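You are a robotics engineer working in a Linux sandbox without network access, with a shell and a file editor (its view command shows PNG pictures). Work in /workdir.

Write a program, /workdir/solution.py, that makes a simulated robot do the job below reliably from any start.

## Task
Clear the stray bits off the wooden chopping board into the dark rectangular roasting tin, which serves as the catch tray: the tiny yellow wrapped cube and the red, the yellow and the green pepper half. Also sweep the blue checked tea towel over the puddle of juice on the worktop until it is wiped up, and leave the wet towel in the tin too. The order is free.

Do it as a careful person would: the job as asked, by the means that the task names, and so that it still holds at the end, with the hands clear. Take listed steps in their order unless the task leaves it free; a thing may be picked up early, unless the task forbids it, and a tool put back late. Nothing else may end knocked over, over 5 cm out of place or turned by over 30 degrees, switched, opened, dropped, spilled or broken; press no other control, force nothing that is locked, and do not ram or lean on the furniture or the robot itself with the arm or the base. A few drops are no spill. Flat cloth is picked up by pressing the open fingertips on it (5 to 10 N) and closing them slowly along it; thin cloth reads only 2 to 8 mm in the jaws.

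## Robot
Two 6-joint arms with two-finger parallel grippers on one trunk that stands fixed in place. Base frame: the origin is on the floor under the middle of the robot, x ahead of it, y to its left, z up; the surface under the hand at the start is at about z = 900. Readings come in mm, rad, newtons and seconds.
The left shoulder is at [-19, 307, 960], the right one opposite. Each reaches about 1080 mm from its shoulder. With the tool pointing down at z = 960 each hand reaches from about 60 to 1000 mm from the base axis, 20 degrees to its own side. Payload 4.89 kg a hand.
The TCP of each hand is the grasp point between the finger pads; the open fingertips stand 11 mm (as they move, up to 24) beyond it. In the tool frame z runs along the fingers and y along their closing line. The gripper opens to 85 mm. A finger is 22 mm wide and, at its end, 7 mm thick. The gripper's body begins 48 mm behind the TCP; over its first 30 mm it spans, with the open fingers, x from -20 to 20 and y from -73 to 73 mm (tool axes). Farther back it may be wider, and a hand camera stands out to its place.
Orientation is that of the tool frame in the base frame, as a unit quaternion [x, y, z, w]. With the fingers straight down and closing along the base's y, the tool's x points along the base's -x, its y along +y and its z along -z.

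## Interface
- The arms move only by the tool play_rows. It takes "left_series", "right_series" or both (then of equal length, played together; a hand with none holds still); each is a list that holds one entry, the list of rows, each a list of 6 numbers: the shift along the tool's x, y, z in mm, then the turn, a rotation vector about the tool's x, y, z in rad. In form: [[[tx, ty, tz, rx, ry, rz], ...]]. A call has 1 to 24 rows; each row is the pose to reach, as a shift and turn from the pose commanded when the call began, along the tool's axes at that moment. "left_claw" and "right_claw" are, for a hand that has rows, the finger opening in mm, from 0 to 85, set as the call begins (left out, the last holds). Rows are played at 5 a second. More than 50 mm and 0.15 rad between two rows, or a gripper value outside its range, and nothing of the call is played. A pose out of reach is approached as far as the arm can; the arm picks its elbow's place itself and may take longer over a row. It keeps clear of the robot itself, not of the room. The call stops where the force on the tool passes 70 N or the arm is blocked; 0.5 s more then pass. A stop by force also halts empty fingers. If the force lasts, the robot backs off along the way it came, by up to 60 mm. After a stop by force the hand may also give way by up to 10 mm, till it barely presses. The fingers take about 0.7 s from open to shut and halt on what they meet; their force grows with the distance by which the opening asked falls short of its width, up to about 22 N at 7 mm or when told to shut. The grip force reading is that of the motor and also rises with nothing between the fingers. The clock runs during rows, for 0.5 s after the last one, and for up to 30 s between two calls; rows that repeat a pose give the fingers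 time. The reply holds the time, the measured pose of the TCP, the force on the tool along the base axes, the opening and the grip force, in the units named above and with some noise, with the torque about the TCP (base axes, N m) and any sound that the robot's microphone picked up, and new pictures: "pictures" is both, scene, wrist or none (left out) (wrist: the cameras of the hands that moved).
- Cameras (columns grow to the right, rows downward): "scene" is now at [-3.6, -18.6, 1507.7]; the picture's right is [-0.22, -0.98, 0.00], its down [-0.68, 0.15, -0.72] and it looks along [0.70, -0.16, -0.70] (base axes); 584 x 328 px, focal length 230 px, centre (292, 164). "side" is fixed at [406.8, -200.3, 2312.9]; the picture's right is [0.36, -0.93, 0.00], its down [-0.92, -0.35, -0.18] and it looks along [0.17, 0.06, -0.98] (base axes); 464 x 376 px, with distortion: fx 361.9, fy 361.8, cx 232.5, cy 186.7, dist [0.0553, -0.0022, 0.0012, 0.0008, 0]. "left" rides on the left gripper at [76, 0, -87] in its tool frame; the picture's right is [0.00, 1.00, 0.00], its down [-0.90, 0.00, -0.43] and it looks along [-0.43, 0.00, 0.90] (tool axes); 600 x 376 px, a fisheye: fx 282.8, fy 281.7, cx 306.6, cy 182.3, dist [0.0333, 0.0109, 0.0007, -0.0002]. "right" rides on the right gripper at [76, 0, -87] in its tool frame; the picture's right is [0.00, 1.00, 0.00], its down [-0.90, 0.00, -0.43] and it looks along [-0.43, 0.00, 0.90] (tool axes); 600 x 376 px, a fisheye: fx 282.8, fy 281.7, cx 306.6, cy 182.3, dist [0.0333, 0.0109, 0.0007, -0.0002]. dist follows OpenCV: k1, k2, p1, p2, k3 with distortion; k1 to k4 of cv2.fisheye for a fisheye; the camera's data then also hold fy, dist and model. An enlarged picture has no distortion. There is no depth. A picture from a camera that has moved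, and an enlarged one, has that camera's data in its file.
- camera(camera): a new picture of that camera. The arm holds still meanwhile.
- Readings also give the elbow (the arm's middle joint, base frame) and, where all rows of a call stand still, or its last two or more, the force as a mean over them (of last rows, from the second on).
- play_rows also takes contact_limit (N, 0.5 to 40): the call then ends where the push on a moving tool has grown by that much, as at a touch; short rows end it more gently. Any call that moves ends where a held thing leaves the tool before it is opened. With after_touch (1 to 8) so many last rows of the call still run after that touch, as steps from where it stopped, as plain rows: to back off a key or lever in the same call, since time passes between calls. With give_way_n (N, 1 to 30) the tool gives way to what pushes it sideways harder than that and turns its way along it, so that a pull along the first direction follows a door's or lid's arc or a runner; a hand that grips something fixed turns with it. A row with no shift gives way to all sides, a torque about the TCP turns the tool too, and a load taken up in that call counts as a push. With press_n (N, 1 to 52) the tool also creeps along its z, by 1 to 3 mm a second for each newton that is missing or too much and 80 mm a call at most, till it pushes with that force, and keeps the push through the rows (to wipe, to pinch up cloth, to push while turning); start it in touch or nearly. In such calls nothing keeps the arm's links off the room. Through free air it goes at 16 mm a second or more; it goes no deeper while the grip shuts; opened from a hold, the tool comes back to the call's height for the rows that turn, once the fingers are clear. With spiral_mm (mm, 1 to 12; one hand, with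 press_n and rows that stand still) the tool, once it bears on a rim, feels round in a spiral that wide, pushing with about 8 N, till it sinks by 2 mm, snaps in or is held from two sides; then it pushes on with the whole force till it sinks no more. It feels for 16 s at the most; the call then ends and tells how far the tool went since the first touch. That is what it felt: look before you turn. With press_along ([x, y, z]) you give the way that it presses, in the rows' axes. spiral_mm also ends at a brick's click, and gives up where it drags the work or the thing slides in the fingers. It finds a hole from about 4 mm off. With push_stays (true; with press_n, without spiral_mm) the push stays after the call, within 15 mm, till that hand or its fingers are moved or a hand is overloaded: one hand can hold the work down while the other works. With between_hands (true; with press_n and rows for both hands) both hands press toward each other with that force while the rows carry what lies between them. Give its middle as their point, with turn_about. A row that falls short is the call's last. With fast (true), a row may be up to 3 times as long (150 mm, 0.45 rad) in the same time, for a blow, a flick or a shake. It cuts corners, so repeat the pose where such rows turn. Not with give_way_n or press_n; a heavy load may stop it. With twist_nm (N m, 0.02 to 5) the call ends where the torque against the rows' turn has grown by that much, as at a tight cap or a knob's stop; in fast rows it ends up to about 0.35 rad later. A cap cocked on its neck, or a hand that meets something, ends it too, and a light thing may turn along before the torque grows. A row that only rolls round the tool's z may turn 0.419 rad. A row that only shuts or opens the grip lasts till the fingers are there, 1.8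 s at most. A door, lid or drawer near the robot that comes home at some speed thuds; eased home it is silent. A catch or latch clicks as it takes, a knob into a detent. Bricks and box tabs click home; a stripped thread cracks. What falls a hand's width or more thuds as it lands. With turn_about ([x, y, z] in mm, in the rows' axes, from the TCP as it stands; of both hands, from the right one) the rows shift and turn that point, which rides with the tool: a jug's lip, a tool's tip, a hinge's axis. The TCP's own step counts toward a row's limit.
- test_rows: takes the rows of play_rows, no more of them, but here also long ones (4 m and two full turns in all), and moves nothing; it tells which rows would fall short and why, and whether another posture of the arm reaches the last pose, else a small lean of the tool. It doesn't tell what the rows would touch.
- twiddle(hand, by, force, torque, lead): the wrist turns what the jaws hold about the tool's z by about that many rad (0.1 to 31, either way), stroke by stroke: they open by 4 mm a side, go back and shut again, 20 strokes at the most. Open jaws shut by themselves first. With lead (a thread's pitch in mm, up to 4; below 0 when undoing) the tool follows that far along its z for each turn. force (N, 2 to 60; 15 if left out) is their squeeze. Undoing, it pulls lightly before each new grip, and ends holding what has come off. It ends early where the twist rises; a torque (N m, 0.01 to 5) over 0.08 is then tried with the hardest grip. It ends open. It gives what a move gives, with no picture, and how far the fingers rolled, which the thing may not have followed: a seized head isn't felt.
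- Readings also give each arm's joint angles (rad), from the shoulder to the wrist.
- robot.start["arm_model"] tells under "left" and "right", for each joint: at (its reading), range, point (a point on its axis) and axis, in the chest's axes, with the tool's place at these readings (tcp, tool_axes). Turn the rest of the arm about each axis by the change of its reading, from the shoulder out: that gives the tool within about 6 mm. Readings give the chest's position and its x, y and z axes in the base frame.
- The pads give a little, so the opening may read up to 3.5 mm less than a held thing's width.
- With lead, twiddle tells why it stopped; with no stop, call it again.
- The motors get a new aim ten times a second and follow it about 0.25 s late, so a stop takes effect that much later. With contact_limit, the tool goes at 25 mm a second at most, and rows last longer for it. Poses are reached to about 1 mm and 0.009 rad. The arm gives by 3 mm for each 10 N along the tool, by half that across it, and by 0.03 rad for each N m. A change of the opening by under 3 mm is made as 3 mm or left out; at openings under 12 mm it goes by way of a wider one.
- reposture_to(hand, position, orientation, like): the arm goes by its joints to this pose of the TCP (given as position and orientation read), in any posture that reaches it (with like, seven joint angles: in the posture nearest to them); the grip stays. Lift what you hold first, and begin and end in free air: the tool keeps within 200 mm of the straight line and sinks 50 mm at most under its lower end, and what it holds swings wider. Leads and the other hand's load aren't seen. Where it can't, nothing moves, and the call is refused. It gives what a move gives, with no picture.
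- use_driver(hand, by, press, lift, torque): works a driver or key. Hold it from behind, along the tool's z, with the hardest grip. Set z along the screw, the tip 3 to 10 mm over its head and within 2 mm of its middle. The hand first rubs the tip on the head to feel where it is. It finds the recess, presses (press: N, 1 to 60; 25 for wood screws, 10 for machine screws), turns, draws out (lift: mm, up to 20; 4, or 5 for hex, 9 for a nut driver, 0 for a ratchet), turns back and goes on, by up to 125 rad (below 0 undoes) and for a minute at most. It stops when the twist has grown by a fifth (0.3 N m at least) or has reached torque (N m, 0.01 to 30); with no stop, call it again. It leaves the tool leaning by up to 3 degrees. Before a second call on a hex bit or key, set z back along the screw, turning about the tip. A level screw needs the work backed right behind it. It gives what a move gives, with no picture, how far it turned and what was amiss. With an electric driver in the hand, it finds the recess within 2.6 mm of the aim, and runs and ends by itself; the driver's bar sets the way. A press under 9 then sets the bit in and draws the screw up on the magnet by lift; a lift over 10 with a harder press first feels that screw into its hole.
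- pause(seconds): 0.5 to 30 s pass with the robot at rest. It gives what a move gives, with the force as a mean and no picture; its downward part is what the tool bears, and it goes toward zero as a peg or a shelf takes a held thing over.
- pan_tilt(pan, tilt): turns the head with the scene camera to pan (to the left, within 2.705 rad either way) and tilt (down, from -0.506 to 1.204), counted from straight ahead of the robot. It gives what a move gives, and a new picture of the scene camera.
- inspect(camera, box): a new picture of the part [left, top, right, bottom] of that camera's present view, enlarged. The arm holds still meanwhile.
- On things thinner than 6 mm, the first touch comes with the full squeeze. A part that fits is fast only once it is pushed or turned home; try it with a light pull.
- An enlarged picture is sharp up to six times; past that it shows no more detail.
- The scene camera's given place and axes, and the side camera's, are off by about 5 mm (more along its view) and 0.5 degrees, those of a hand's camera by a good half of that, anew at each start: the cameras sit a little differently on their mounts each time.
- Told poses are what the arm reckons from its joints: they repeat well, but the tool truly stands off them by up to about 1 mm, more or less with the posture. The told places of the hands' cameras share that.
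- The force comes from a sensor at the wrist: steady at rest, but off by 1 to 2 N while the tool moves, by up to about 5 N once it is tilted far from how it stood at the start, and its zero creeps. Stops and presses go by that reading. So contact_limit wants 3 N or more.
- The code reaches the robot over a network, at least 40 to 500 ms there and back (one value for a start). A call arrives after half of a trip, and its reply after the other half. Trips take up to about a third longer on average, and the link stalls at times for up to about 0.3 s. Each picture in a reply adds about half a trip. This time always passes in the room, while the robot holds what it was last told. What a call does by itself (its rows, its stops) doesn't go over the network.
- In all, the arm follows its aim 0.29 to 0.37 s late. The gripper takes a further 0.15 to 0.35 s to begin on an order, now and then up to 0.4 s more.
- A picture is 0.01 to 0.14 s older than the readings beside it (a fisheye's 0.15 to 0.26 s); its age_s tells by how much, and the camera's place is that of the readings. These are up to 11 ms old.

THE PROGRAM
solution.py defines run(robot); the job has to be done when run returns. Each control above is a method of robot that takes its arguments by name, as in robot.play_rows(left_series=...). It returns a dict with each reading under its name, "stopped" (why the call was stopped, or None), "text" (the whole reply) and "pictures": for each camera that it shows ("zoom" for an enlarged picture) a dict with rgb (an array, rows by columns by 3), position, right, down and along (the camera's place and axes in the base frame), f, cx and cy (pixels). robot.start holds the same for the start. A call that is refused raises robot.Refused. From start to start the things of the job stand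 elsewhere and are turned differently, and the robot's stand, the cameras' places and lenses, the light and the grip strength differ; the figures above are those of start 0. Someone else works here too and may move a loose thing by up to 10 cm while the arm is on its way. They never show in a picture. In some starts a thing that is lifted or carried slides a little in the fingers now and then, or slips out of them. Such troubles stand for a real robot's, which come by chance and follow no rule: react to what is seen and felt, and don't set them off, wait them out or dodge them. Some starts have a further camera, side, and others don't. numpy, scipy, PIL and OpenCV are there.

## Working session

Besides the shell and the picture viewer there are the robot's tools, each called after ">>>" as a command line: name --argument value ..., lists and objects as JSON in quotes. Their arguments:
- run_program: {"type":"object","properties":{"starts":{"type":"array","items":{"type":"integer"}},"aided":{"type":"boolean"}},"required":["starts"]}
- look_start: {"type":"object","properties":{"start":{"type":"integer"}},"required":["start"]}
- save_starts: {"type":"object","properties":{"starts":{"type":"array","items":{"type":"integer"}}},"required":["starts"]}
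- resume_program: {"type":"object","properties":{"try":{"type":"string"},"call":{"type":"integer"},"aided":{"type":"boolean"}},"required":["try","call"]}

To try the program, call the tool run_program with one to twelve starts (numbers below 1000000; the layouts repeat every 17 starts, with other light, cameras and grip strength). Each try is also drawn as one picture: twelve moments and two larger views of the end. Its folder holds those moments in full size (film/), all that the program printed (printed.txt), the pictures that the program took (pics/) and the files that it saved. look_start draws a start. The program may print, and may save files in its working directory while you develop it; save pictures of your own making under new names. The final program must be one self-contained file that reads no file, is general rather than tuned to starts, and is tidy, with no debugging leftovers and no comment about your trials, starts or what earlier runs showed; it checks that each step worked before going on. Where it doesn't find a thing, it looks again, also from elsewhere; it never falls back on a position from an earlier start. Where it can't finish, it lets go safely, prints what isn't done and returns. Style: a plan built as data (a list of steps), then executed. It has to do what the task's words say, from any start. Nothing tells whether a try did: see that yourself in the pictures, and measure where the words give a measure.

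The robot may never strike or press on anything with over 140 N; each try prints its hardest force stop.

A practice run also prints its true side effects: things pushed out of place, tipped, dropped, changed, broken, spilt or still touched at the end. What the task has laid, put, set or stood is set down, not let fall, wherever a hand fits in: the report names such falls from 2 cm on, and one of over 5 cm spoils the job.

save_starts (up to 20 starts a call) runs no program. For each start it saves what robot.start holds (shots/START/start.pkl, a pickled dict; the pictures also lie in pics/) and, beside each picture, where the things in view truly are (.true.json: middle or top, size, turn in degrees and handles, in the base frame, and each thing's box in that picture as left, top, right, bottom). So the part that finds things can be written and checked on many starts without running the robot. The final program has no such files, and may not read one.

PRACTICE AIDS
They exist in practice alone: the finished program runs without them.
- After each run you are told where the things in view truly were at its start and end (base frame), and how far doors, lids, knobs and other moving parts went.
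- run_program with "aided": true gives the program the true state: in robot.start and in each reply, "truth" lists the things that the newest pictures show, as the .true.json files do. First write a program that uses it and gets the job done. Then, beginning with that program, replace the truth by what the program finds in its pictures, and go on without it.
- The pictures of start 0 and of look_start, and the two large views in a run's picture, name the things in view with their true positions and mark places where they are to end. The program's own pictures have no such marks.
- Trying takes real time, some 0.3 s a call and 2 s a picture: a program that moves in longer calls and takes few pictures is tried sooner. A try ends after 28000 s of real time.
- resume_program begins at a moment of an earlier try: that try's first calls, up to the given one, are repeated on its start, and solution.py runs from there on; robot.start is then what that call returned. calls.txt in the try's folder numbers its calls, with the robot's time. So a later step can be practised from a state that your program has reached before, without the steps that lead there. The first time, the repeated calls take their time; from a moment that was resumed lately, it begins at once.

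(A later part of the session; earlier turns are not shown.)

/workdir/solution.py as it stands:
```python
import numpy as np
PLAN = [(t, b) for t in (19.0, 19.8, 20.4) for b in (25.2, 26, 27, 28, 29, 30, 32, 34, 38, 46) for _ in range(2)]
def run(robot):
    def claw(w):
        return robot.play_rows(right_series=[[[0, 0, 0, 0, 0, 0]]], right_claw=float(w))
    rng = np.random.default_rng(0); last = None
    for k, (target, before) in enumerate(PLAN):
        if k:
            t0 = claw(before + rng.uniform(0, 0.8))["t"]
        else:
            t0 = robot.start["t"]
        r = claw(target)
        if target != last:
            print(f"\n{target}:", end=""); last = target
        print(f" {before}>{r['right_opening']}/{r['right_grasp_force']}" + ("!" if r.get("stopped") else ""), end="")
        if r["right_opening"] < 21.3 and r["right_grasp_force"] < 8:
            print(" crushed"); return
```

```bash
cd /workdir && cat dev/p1_vision.py dev/p2_job.py > solution.py && diff solution.py dev/solution_v028.py && echo same && wc -l solution.py && cat dev/p2_job.py
```

```text
same
1232 solution.py


# ------------------------------------------------------------------------------ the arm

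GRIP_FORCE = 4.5                        # newtons; enough to carry a bit, far too little to crush it
FINGER_STEP = 3.1                       # the gripper makes no smaller change of its opening
PIVOT, SHOULDER_Z = np.array([60.0, -420.0]), 960.0     # the right arm swings about this place
ARM_LENGTH, HAND_LENGTH = 800.0, 242.0
WRIST_AHEAD, WRIST_ASIDE = 100.0, 134.0                 # from the forearm's end, and from the arm's plane
HOUSING_LENGTH, HOUSING_RADIUS = 200.0, 50.0            # the shoulder's housing juts out to the arm's left
MOST_TILT = 0.55


def within_reach(places, z):
    """Places drawn toward the pivot until the hand can point down on them from a height."""
    radius = math.hypot(math.sqrt(ARM_LENGTH ** 2 - (z + HAND_LENGTH - SHOULDER_Z) ** 2) + WRIST_AHEAD, WRIST_ASIDE)
    offsets = np.asarray(places, float) - PIVOT
    return PIVOT + offsets / np.maximum(1, np.linalg.norm(offsets, axis=-1, keepdims=True) / radius)


def housing_limit(tin):
    """The way the shoulder's housing points when the arm has swung as far to the right as the tin allows."""
    for angle in np.arange(math.pi / 2, 0, -0.01):
        cap = PIVOT + HOUSING_LENGTH * unit(angle) + np.outer([-1, 0, 1], HOUSING_RADIUS * unit(angle + math.pi / 2))
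        if tin.depth(cap).max() > -8:
            return unit(angle)
    return unit(0)


def overswing(places, tin):
    """How far the wrist over these places would be beyond where the shoulder still clears the tin."""
    return WRIST_ASIDE - (np.asarray(places)[..., :2] - PIVOT) @ housing_limit(tin)


def sparing(tin, point, rotation, lever=HAND_LENGTH):
    """An attitude tilted, about a point this far from the wrist, just so that the shoulder clears the tin."""
    if tin is None:
        return rotation
    x, y = housing_limit(tin)
    needed = min(MOST_TILT, math.asin(np.clip(overswing(point, tin) / lever, -1, 1)))
    present = math.asin(rotation.apply([0, 0, -1]) @ [x, y, 0])
    return Rotation.from_rotvec(max(0, needed - present) * np.array([-y, x, 0])) * rotation


class Arm:
    """One hand with its camera; poses are those of the TCP in the base frame."""

    def __init__(self, robot, side):
        self.robot, self.side, self.reading = robot, side, robot.start
        self.asked_opening = self.opening
        self.correction = np.zeros(6)
        self.lens = robot.start["pictures"][side]
        self.mount = {axis: self.rotation.inv().apply(self.lens[axis]) for axis in CAMERA_AXES}
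        self.camera_offset = self.rotation.inv().apply(self.lens["position"] - self.position)

    @property
    def position(self):
        return np.array(self.reading[f"{self.side}_position"], float)

    @property
    def rotation(self):
        return Rotation.from_quat(self.reading[f"{self.side}_orientation"])

    @property
    def opening(self):
        return self.reading[f"{self.side}_opening"]

    @property
    def squeeze(self):
        return self.reading[f"{self.side}_grasp_force"]

    @property
    def yaw(self):
        x, y, _ = self.rotation.apply([0, 1, 0])
        return math.atan2(-x, y)

    def play(self, poses, opening=None, **options):
        """Play poses as rows; tells whether they all ran, with the arm keeping up."""
        if opening is not None:
            self.asked_opening = options[f"{self.side}_claw"] = float(np.clip(opening, 0, MAX_OPENING))
        for first in range(0, len(poses), 24):
            back, start = self.rotation.inv(), self.position
            rows = [np.r_[back.apply(position - start), (back * rotation).as_rotvec()].tolist()
                    for position, rotation in poses[first:first + 24]]
            if math.hypot(*rows[0][:3]) > 49 or math.hypot(*rows[0][3:]) > 0.148:
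                return False
            self.reading = self.robot.play_rows(**{f"{self.side}_series": [rows]}, **options)
            if self.reading["stopped"]:
                return False
        return True

    def move(self, position, rotation=None, step=40.0, opening=None, settle=0, **options):
        """Go in a straight line, easing in and out."""
        start, begin = self.position, self.rotation
        shift = np.asarray(position, float) - start
        turn = np.zeros(3) if rotation is None else (begin.inv() * rotation).as_rotvec()
        count = max(1, math.ceil(max(np.linalg.norm(shift) / step, np.linalg.norm(turn) / 0.13)))
        speeds = np.r_[0.35, 0.7, np.ones(count - 1), 0.7, 0.35] if count > 1 else np.ones(2)
        shares = np.r_[np.cumsum(speeds) / speeds.sum(), np.ones(settle)]
        poses = [(start + shift * share, begin * Rotation.from_rotvec(turn * share)) for share in shares]
        return self.play(poses, opening, **options)

    def rise(self, z, step=30.0):
        """Draw back along the fingers to a height, if the hand is below it."""
        axis, missing = self.rotation.apply([0, 0, 1]), z - self.position[2]
        return missing < 5 or self.move(self.position + axis * missing / axis[2], step=step)

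    def feel_down(self, place, z, rotation, slow=14):
        """Go down to a place, slowly at the end; tells whether the height was reached without a touch."""
        start = self.position
        shift = np.array([*place[:2], min(z, start[2] - 1)]) - start
        drop = -shift[2]
        quick = max(0, drop - slow)
        depths = np.r_[np.linspace(0, quick, math.ceil(quick / 20) + 1)[1:],
                       np.linspace(quick, drop, math.ceil((drop - quick) / 2) + 1)[1:]]
        return self.play([(start + shift * depth / drop, rotation) for depth in depths], contact_limit=4)

    def set_fingers(self, opening, rows=1, **options):
        return self.play([(self.position, self.rotation)] * rows, opening, **options)

    def close_gently(self, width):
        """Close step by step on a thing of about this width; tells whether the fingers came to press on it."""
        while self.squeeze < GRIP_FORCE and self.asked_opening > max(width - 16, 6):
            self.set_fingers(self.asked_opening - FINGER_STEP * (2 if self.asked_opening > width + 5 else 1))
        return self.squeeze >= GRIP_FORCE

    def rub(self, place, rotation, force):
        """Slide to a place on a level surface, pressing on it."""
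        return self.move([*place, self.position[2]], rotation, step=16, press_n=force)

    def seen_by_hand(self, picture):
        return remounted({**picture, "hand": (self.position, self.rotation, self.opening)}, self.correction)

    def wide_picture(self):
        return self.seen_by_hand(self.robot.camera(camera=self.side)["pictures"][self.side])

    def close_picture(self, centre, radius):
        """An enlarged picture of a level disc."""
        camera = {**self.lens, **{axis: self.rotation.apply(way) for axis, way in self.mount.items()},
                  "position": self.position + self.rotation.apply(self.camera_offset)}
        rim = np.asarray(centre, float) + [[*radius * unit(k * math.pi / 6), 0] for k in range(12)]
        rows, columns = self.lens["rgb"].shape[:2]
        u, v = project(camera, rim)
        left, top = int(np.clip(u.min(), 0, columns - 41)), int(np.clip(v.min(), 0, rows - 41))
        box = [left, top, int(np.clip(u.max(), left + 40, columns - 1)), int(np.clip(v.max(), top + 40, rows - 1))]
        return self.seen_by_hand(self.robot.inspect(camera=self.side, box=box)["pictures"]["zoom"])


# ------------------------------------------------------------------------------ the job

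TOWEL = "towel"
CARRY_HEIGHT = 120.0                    # of the TCP over the worktop; takes a bit over the tin's rim
HOVER_HEIGHT = 145.0
FOLDED_TOWEL_LIFT, LOOSE_TOWEL_LIFT = 320.0, 460.0
FOLDED_TOWEL_AREA = 58000.0
CLOTH_OPENING = (1.5, 24.0)
PINCH_FORCE, WIPE_FORCE = 7.0, 6.0
TRACE_OF_JUICE = 40.0                   # square millimetres
OPEN_ABOVE = 640.0                      # farther ahead than this, wall cupboards hang over the worktop
REST = (400, -460, 1320)
LOOKOUTS = (                            # TCP and lean for pictures of the right hand's workspace
    (REST, 0.0),
    ((540, -460, 1280), 0.3),
    ((420, -150, 1300), 0.1),
    ((540, -720, 1280), 0.0),
    ((560, -200, 1260), 0.3),
    ((620, -660, 1220), 0.2),
)


class Unfinished(Exception):
    """A step could not be brought to its end."""


class Job:
    def __init__(self, robot):
        self.robot = robot
        self.arm = Arm(robot, "right")
        self.worktop = WORKTOP_Z
        self.tin = self.board = self.puddle = None
        self.head_shift = np.zeros(2)       # from the head camera's measure of the tin to the hand camera's
        self.last_seen = {}                 # place of each bit and of the towel
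        self.stowed = {}                    # place of each bit in the tin, along the tin's own axes
        self.look_alikes = {}               # for each bit, points of its colour that belong to other things
        self.holding = None
        self.towel_lift = FOLDED_TOWEL_LIFT
        self.worktop_dry = self.towel_stowed = False

    # ---- moving and looking

    def travel(self, position, rotation, opening=None):
        """Take the hand somewhere, above the things on the worktop, and let it come to rest."""
        self.arm.rise(self.worktop + CARRY_HEIGHT)
        self.arm.move(position, rotation, opening=opening, settle=1)
        if math.dist(self.arm.position, position) > 3:
            self.arm.move(position, rotation, settle=1)
        return math.dist(self.arm.position, position) < 6

    def let_go(self):
        """Open the fingers where they are and draw the hand back."""
        self.arm.set_fingers(60 if self.holding == TOWEL else self.arm.opening + 16, rows=3)
        self.last_seen[self.holding], self.holding = self.arm.position[:2], None
        self.arm.rise(self.worktop + CARRY_HEIGHT, step=20)

    def lose_hold(self, how):
        print(f"The {self.holding} {how}.")
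        self.let_go()

    def free_the_hand(self):
        """Lower whatever is held until it rests on something, and leave it there."""
        if self.holding:
            self.arm.feel_down(self.arm.position, self.worktop + 22, self.arm.rotation, slow=60)
            self.let_go()

    def look_over(self, place, radius, height=330.0, lean=0.0, yaw=0.0):
        """A picture of a place from above; for a far place the hand stays back and leans."""
        centre = np.array([*place[:2], self.worktop + 20])
        if lean >= 0:
            lean = max(lean, min(0.35, (math.hypot(*place[:2]) - 860) / 400))
        rotation = sparing(self.tin, centre, attitude(yaw, lean), height + HAND_LENGTH)
        self.travel(centre - rotation.apply([0, 0, height]), rotation, None if self.holding else MAX_OPENING)
        return self.arm.close_picture(centre, radius)

    def lookout_pictures(self):
        for position, lean in LOOKOUTS:
            self.travel(position, sparing(self.tin, position, attitude(0, lean)), MAX_OPENING)
            yield self.arm.wide_picture(), (position[0] + 60, position[1])

    def note_tin(self, tin):
        """Take a new measure of the tin, and tell how far it has moved."""
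        turn = half_turn(tin.angle - self.tin.angle)
        moved = distance(tin.centre, self.tin.centre) + abs(turn) * TIN_SIZE[1] / 2
        self.tin = Rectangle(tin.centre, self.tin.angle + turn, TIN_SIZE)
        return moved

    def look_at_tin(self):
        """Measure the tin in a picture from right above it, and give that picture."""
        for lean in (0.0, 0.0, 0.25, -0.2):
            picture = self.look_over(self.tin.centre, 250, lean=lean)
            tin = find_tin(picture, self.tin.centre, 330, self.worktop)
            if tin and self.note_tin(tin) < 40:
                return picture
        raise Unfinished("the tin could not be measured")

    def tin_by_head(self):
        picture = self.robot.camera(camera="scene")["pictures"]["scene"]
        expected = Rectangle(self.tin.centre - self.head_shift, self.tin.angle, TIN_SIZE)
        tin = find_tin(picture, self.tin.centre, 330, self.worktop, expected)
        return tin and Rectangle(tin.centre + self.head_shift, tin.angle, TIN_SIZE)

    def tin_has_moved(self):
        """With the hand busy, let the head camera follow the tin."""
        tin = self.tin_by_head()
        if tin and (distance(tin.centre, self.tin.centre) > 16 or abs(half_turn(tin.angle - self.tin.angle)) > 0.15):
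            self.note_tin(tin)
            return True
        return False

    def in_tin(self, place):
        return self.tin.depth(place) > 15

    def support_at(self, place):
        if self.tin.depth(place) > 0:
            return self.worktop + TIN_FLOOR
        return self.worktop + (BOARD_HEIGHT if self.board.depth(place) > 0 else 0)

    def is_look_alike(self, bit):
        points = self.look_alikes.get(bit.name, [])
        return (len(points) > 0 and np.linalg.norm(points - bit.centre, axis=1).min() < 28
                and not self.in_tin(bit.centre) and self.board.depth(bit.centre) < 5)

    def bits_in(self, picture, place, radius):
        """Of each kind, the likeliest bit in a picture: of full size, and near where it was last seen."""
        def strayed(bit):
            return distance(bit.centre, self.last_seen.get(bit.name, self.board.centre))

        view = TopView(picture, place, radius, self.worktop + BOARD_HEIGHT)
        bits = [bit for bit in find_bits(view, self.support_at)
                if (bit.full_size or strayed(bit) < 100) and not self.is_look_alike(bit)]
        return {bit.name: bit for bit in sorted(bits, key=lambda bit: (bit.full_size, -strayed(bit)))}

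    # ---- preparation

    def park_left_hand(self):
        left = Arm(self.robot, "left")
        aside = [380, max(300, left.position[1]), 1290]
        if not any(left.move(aside) and math.dist(left.position, aside) < 30 for _ in range(2)):
            raise Unfinished("the left hand is blocked")

    def survey(self):
        unsearched = []
        for picture, near in self.lookout_pictures():
            self.tin = self.tin or find_tin(picture, near, 520, self.worktop)
            self.board = self.board or find_board(picture, near, 520, self.worktop)
            unsearched.append((picture, near))
            while self.tin and self.board and unsearched and not self.puddle:
                self.puddle = find_puddle(*unsearched.pop(0), 520, self.worktop, [self.tin, self.board])
            towel = find_towel(picture, near, 520, self.worktop + 10)
            if towel:
                self.last_seen[TOWEL] = towel.centre
            if self.puddle and TOWEL in self.last_seen:
                return
        if not (self.tin and self.board):
            raise Unfinished("the tin or the board is nowhere to be seen")

    def calibrate_camera(self):
        """Look at the stone round the puddle from several sides, which also outlines the puddle."""
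        if self.puddle is None:
< truncated lines 312-388 >
                break
            self.last_seen[bit.name] = bit.centre
            before, grasp = grasp, plan_grasp(bit, self.board, self.tin, failures, grasp.yaw)
            turn = (before.rotation.inv() * grasp.rotation).magnitude()
            if distance(grasp.centre, before.centre) < 12 and turn < 0.35:
                return bit, grasp
        return None, grasp

    def pick(self, bit, failures):
        """Grip and lift a bit; gives the height of the TCP over the bit's underside, or None."""
        arm = self.arm
        bit, grasp = self.aim(bit, failures)
        failures.append(grasp)
        if bit is None:
            return None
        arm.move(grasp.approach(arm.position[2] - 15), grasp.rotation, opening=grasp.opening)
        if not arm.feel_down(grasp.approach(grasp.z), grasp.z, grasp.rotation):
            if arm.position[2] > grasp.z + 3 + 2 * len(failures):
                print(f"The fingers met something on the way down to the {bit.name}.")
                return None
            arm.move(grasp.approach(arm.position[2] + 3))
        self.holding = bit.name
        if not arm.close_gently(grasp.width) or arm.opening < grasp.width - 14:
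            self.lose_hold("was not caught by the fingers")
            return None
        grip_height = arm.position[2] - bit.support
        if grasp.lean:
            arm.move(arm.position + [*28 * self.tin.outward(bit.centre), 32], step=8)
        return grip_height if self.carry_bit(arm.position[:2], grasp.rotation, 18) else None

    def holds_bit(self):
        """Tighten a grip that has slackened, and open the hand if the bit has left it."""
        if self.arm.squeeze < 2.5 and (self.arm.squeeze < 0.8 or not self.arm.close_gently(self.arm.opening + 6)):
            self.lose_hold("slipped out of the fingers")
        return self.holding is not None

    def carry_bit(self, place, rotation, step):
        """Take the held bit over a place; tells whether it is still held."""
        for _ in range(3):
            arrived = self.arm.move([*place, self.worktop + CARRY_HEIGHT], rotation, step)
            if not self.holds_bit():
                return False
            if arrived:
                return True
        raise Unfinished("the hand is blocked")

    def free_place_in_tin(self):
        """A place on the tin's floor, clear of the bits that lie there and if possible of the middle."""
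        taken = [place for name, place in self.stowed.items() if name != self.holding]
        places = [(along, across) for along in (-86, -43, 0, 43, 86) for across in (-44, 0, 44)]
        return self.tin.to_base(max(places, key=lambda place: 0.1 * abs(place[0]) + 0.05 * abs(place[1])
                                    + min([85] + [distance(place, other) for other in taken])))

    def set_down(self, grip_height):
        """Lower the held bit into the tin until it rests there; tells whether it got that far."""
        arm, floor = self.arm, self.worktop + TIN_FLOOR + grip_height
        tin_in_doubt = True
        for _ in range(5):
            place, rotation = self.free_place_in_tin(), attitude(half_turn(self.tin.angle - math.pi / 2))
            if not self.carry_bit(place, rotation, 28):
                return False
            if tin_in_doubt and self.tin_has_moved():
                continue
            arm.feel_down(place, floor - 6, rotation, slow=26)
            if arm.position[2] < floor + 30 or not tin_in_doubt:
                self.let_go()
                return True
            if not self.holds_bit():
                return False
            print(f"The {self.holding} was stopped above the tin's floor.")
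            self.look_at_tin()
            tin_in_doubt = False
        raise Unfinished("the tin could not be reached")

    def count_bits_in_tin(self):
        """Look into the tin, and note which bits lie there."""
        bits = self.bits_in(self.look_at_tin(), self.tin.centre, 240)
        inside = {name: bit.centre for name, bit in bits.items() if self.in_tin(bit.centre)}
        self.last_seen.update(inside)
        self.stowed.update({name: self.tin.to_local(place) for name, place in inside.items()})
        return inside

    def check_board(self):
        for bit in self.look_at_board()[1]:
            self.last_seen[bit.name] = bit.centre
            self.clear(bit.name)

    def check_tin(self):
        inside = self.count_bits_in_tin()
        for name in KINDS:
            if name not in inside:
                self.clear(name)

    # ---- the towel

    def locate_towel(self):
        """Look for the towel where it was last seen, else all round, until it lies in the middle of the view."""
        for _ in range(5):
            last = self.last_seen.get(TOWEL)
            towel = None if last is None else find_towel(self.look_over(last, 270), last, 380, self.worktop + 10)
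            if towel and distance(towel.centre, last) < 30:
                return towel
            sightings = (find_towel(picture, near, 520, self.worktop + 10) for picture, near in self.lookout_pictures())
            towel = towel or next(filter(None, sightings), None)
            if towel is None:
                break
            self.last_seen[TOWEL] = towel.centre
        raise Unfinished("the towel is nowhere to be seen")

    def choose_pinch(self, towel, tried):
        """A place in reach near the towel's middle, away from its hem, the tin's wall and the bits; and a yaw."""
        points = towel.points
        cost = (np.linalg.norm(points - towel.centre, axis=1)
                + 8 * np.linalg.norm(points - within_reach(points, self.worktop + HOVER_HEIGHT), axis=1)
                + 2 * np.maximum(0, overswing(points, self.tin))
                + 4 * np.maximum(0, 45 - towel.view.room(towel.mask)[towel.mask])
                + 6 * np.maximum(0, 80 - np.abs(self.tin.depth(points))))
        for other, gap in [(self.tin.to_base(p), 85) for p in self.stowed.values()] + [(p, 25) for p in tried]:
            cost += 5 * np.maximum(0, gap - np.linalg.norm(points - other, axis=1))
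        place = points[cost.argmin()]
        if self.tin.depth(place) < -120:
            return place, towel.angle
        to_end, to_side = np.array(TIN_SIZE) / 2 - np.abs(self.tin.to_local(place))
        return place, half_turn(self.tin.angle + (0 if to_end < to_side else math.pi / 2))

    def towel_still_lies(self, towel, place):
        """Whether, seen from the hovering hand, the hem is about as far from a place as it was."""
        view = TopView(self.arm.wide_picture(), place, 240, towel.view.z, 2.0)
        to_hem = view.sample(view.room(cloth_mask(view) | view.grow(~view.valid, 8)), place[None])[0]
        return to_hem > 0.8 * towel.view.sample(towel.view.room(towel.mask), place[None])[0] - 10

    def pinch_towel(self):
        arm, tried, towel = self.arm, [], None
        self.towel_stowed = False
        for _ in range(7):
            before, towel = towel, self.locate_towel()
            seen_twice = before is not None and distance(before.centre, towel.centre) < 20
            place, yaw = self.choose_pinch(towel, tried)
            self.travel([*place, self.worktop + HOVER_HEIGHT], attitude(yaw), MAX_OPENING)
            if not (seen_twice or self.towel_still_lies(towel, place)):
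                continue
            tried.append(place)
            arm.feel_down(place, self.worktop + 8, attitude(yaw))
            self.holding = TOWEL
            for share in np.linspace(0, 1, 20 if self.in_tin(place) else 7):
                arm.set_fingers(np.interp(share, [0, 0.5, 1], [MAX_OPENING, 48, 0]), rows=4, press_n=PINCH_FORCE)
                if arm.squeeze > 12 and arm.opening > CLOTH_OPENING[1]:
                    break
            if CLOTH_OPENING[0] < arm.opening < CLOTH_OPENING[1]:
                folded = towel.view.area(towel.mask) > FOLDED_TOWEL_AREA and distance(place, towel.centre) < 30
                self.towel_lift = FOLDED_TOWEL_LIFT if folded else LOOSE_TOWEL_LIFT
                return
            self.lose_hold("was not caught by the fingers")
        raise Unfinished("the towel could not be picked up")

    def holds_towel(self):
        """Open the hand if the towel has left it."""
        if self.holding and self.arm.reading["stopped"]:
            self.arm.set_fingers(0, rows=3)
        if self.holding and self.arm.opening < CLOTH_OPENING[0]:
            self.lose_hold("slipped out of the fingers")
        return self.holding is not None

    def carry_towel(self, place, yaw):
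        """Lift the towel clear and take it over a place; tells whether it is still held."""
        arm, z = self.arm, self.worktop + self.towel_lift
        x, y, height = arm.position
        legs = [((min(x, OPEN_ABOVE), y), arm.yaw)] if height < z - 20 else []
        for goal, heading in legs + [(place, yaw)]:
            position = [*within_reach(goal, z), z]
            for _ in range(3):
                arrived = arm.move(position, sparing(self.tin, position, attitude(heading)), step=22, settle=2)
                if not self.holds_towel():
                    return False
                if arrived:
                    break
        return True

    def way_is_clear(self, start, end):
        """Whether the hand can slide along the worktop without meeting the tin or the board."""
        points = np.linspace(start[:2], end[:2], 30)
        return self.tin.depth(points).max() < -TIN_HANDLE - 40 and self.board.depth(points).max() < -40

    def sweep_puddle(self):
        """Press the held towel to and fro over the puddle, lane by lane; tells whether it is still held."""
        arm = self.arm
        self.tin_has_moved()
        (near, right), (far, left) = self.puddle.points.min(axis=0), self.puddle.points.max(axis=0)
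        lanes = np.linspace(right + 14, left - 14, max(2, math.ceil((left - right - 28) / 32) + 1))
        strokes = [(np.array([far + 35, y]), np.array([near - 15, y])) for y in lanes]
        ends = [end for stroke in strokes if self.way_is_clear(*stroke) for end in stroke]
        if not ends:
            raise Unfinished("there is no room to wipe")
        if arm.position[2] > self.worktop + 60 or not self.way_is_clear(arm.position, ends[0]):
            if not self.carry_towel(ends[0], 0.0):
                return False
            arm.move([*ends[0], self.worktop + 130], step=18)
            arm.feel_down(ends[0], self.worktop + 22, arm.rotation, slow=30)
        upright = attitude(arm.yaw)
        for end in ends + [ends[0]]:
            arm.rub(end, sparing(self.tin, end, upright), WIPE_FORCE)
            if not self.holds_towel():
                return False
        return True

    def puddle_is_gone(self):
        """Look at the puddle's place: from near by, or with the towel in hand from where the hand is."""
        centre = [*self.puddle.centre, self.worktop]
        picture = self.arm.close_picture(centre, 130) if self.holding else self.look_over(centre, 130, 230)
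        wet = juice_left(picture, self.puddle)
        self.worktop_dry = wet is not None and wet < TRACE_OF_JUICE
        return self.worktop_dry

    def wipe(self):
        if self.puddle is None:
            self.survey()
        if self.puddle is None:
            raise Unfinished("the puddle is nowhere to be seen")
        for _ in range(5):
            if not self.holds_towel():
                self.pinch_towel()
            if self.sweep_puddle():
                self.carry_towel(self.tin.centre, 0.0)
                if self.puddle_is_gone():
                    return
        raise Unfinished("juice is left on the worktop")

    def towel_is_in_tin(self):
        picture = self.look_over(self.tin.centre, 270)
        self.note_tin(find_tin(picture, self.tin.centre, 330, self.worktop) or self.tin)
        towel = find_towel(picture, self.tin.centre, 300, self.worktop + TIN_HEIGHT)
        self.towel_stowed = towel is not None and towel.view.area(self.tin.depth(towel.points) < -4) < 300
        return self.towel_stowed

    def lower_towel_into_tin(self):
        arm = self.arm
        for _ in range(3):
            place, yaw = self.tin.centre, half_turn(self.tin.angle - 0.6) + 0.6
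            if not self.carry_towel(place, yaw):
                return
            if not self.tin_has_moved():
                break
        arm.move([*place, self.worktop + 130], attitude(yaw), step=18)
        if self.holds_towel():
            arm.feel_down(place, self.worktop + 35, attitude(yaw), slow=24)
            self.let_go()
            arm.rise(self.worktop + 220)

    def stow_towel(self):
        for attempt in range(7):
            if attempt:
                self.pinch_towel()
            if self.holds_towel():
                self.lower_towel_into_tin()
            if self.towel_is_in_tin():
                return
        raise Unfinished("the towel does not lie all in the tin")

    # ---- the end

    def check_worktop(self):
        if self.puddle is None:
            raise Unfinished("the puddle was not found")
        if not self.puddle_is_gone():
            self.wipe()
            self.stow_towel()

    def withdraw(self):
        if not self.travel(REST, attitude(), MAX_OPENING):
            raise Unfinished("the hand is blocked")

    def left_to_do(self):
        """The parts of the job that no picture has shown done."""
        seen = {f"the {name} in the tin": name in self.stowed for name in KINDS}
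        seen.update({"the puddle wiped up": self.worktop_dry, "the towel in the tin": self.towel_stowed})
        return [part for part, done in seen.items() if not done]


@dataclass
class Step:
    title: str
    action: Callable
    essential: bool = False             # without it no later step can be done


def make_plan(job):
    return [
        Step("move the left hand aside", job.park_left_hand, essential=True),
        Step("find the things", job.survey, essential=True),
        Step("calibrate the hand camera", job.calibrate_camera),
        Step("measure the tin", job.measure_tin, essential=True),
        Step("find the bits on the board", job.measure_board),
        *[Step(f"put the {name} in the tin", partial(job.clear, name)) for name in KINDS],
        Step("see that the board is clear", job.check_board),
        Step("see that all the bits lie in the tin", job.check_tin),
        Step("wipe up the puddle", job.wipe),
        Step("lay the towel in the tin", job.stow_towel),
        Step("see that the worktop is dry", job.check_worktop),
        Step("withdraw the hand", job.withdraw),
    ]


def run(robot):
    job = Job(robot)
    for step in make_plan(job):
        try:
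            step.action()
        except Exception as trouble:
            print(f"Could not {step.title}: {trouble}")
            with suppress(robot.Refused):
                job.free_the_hand()
            if step.essential:
                break
    undone = job.left_to_do()
    print("Not done: " + "; ".join(undone) if undone else "The job is done.")
```

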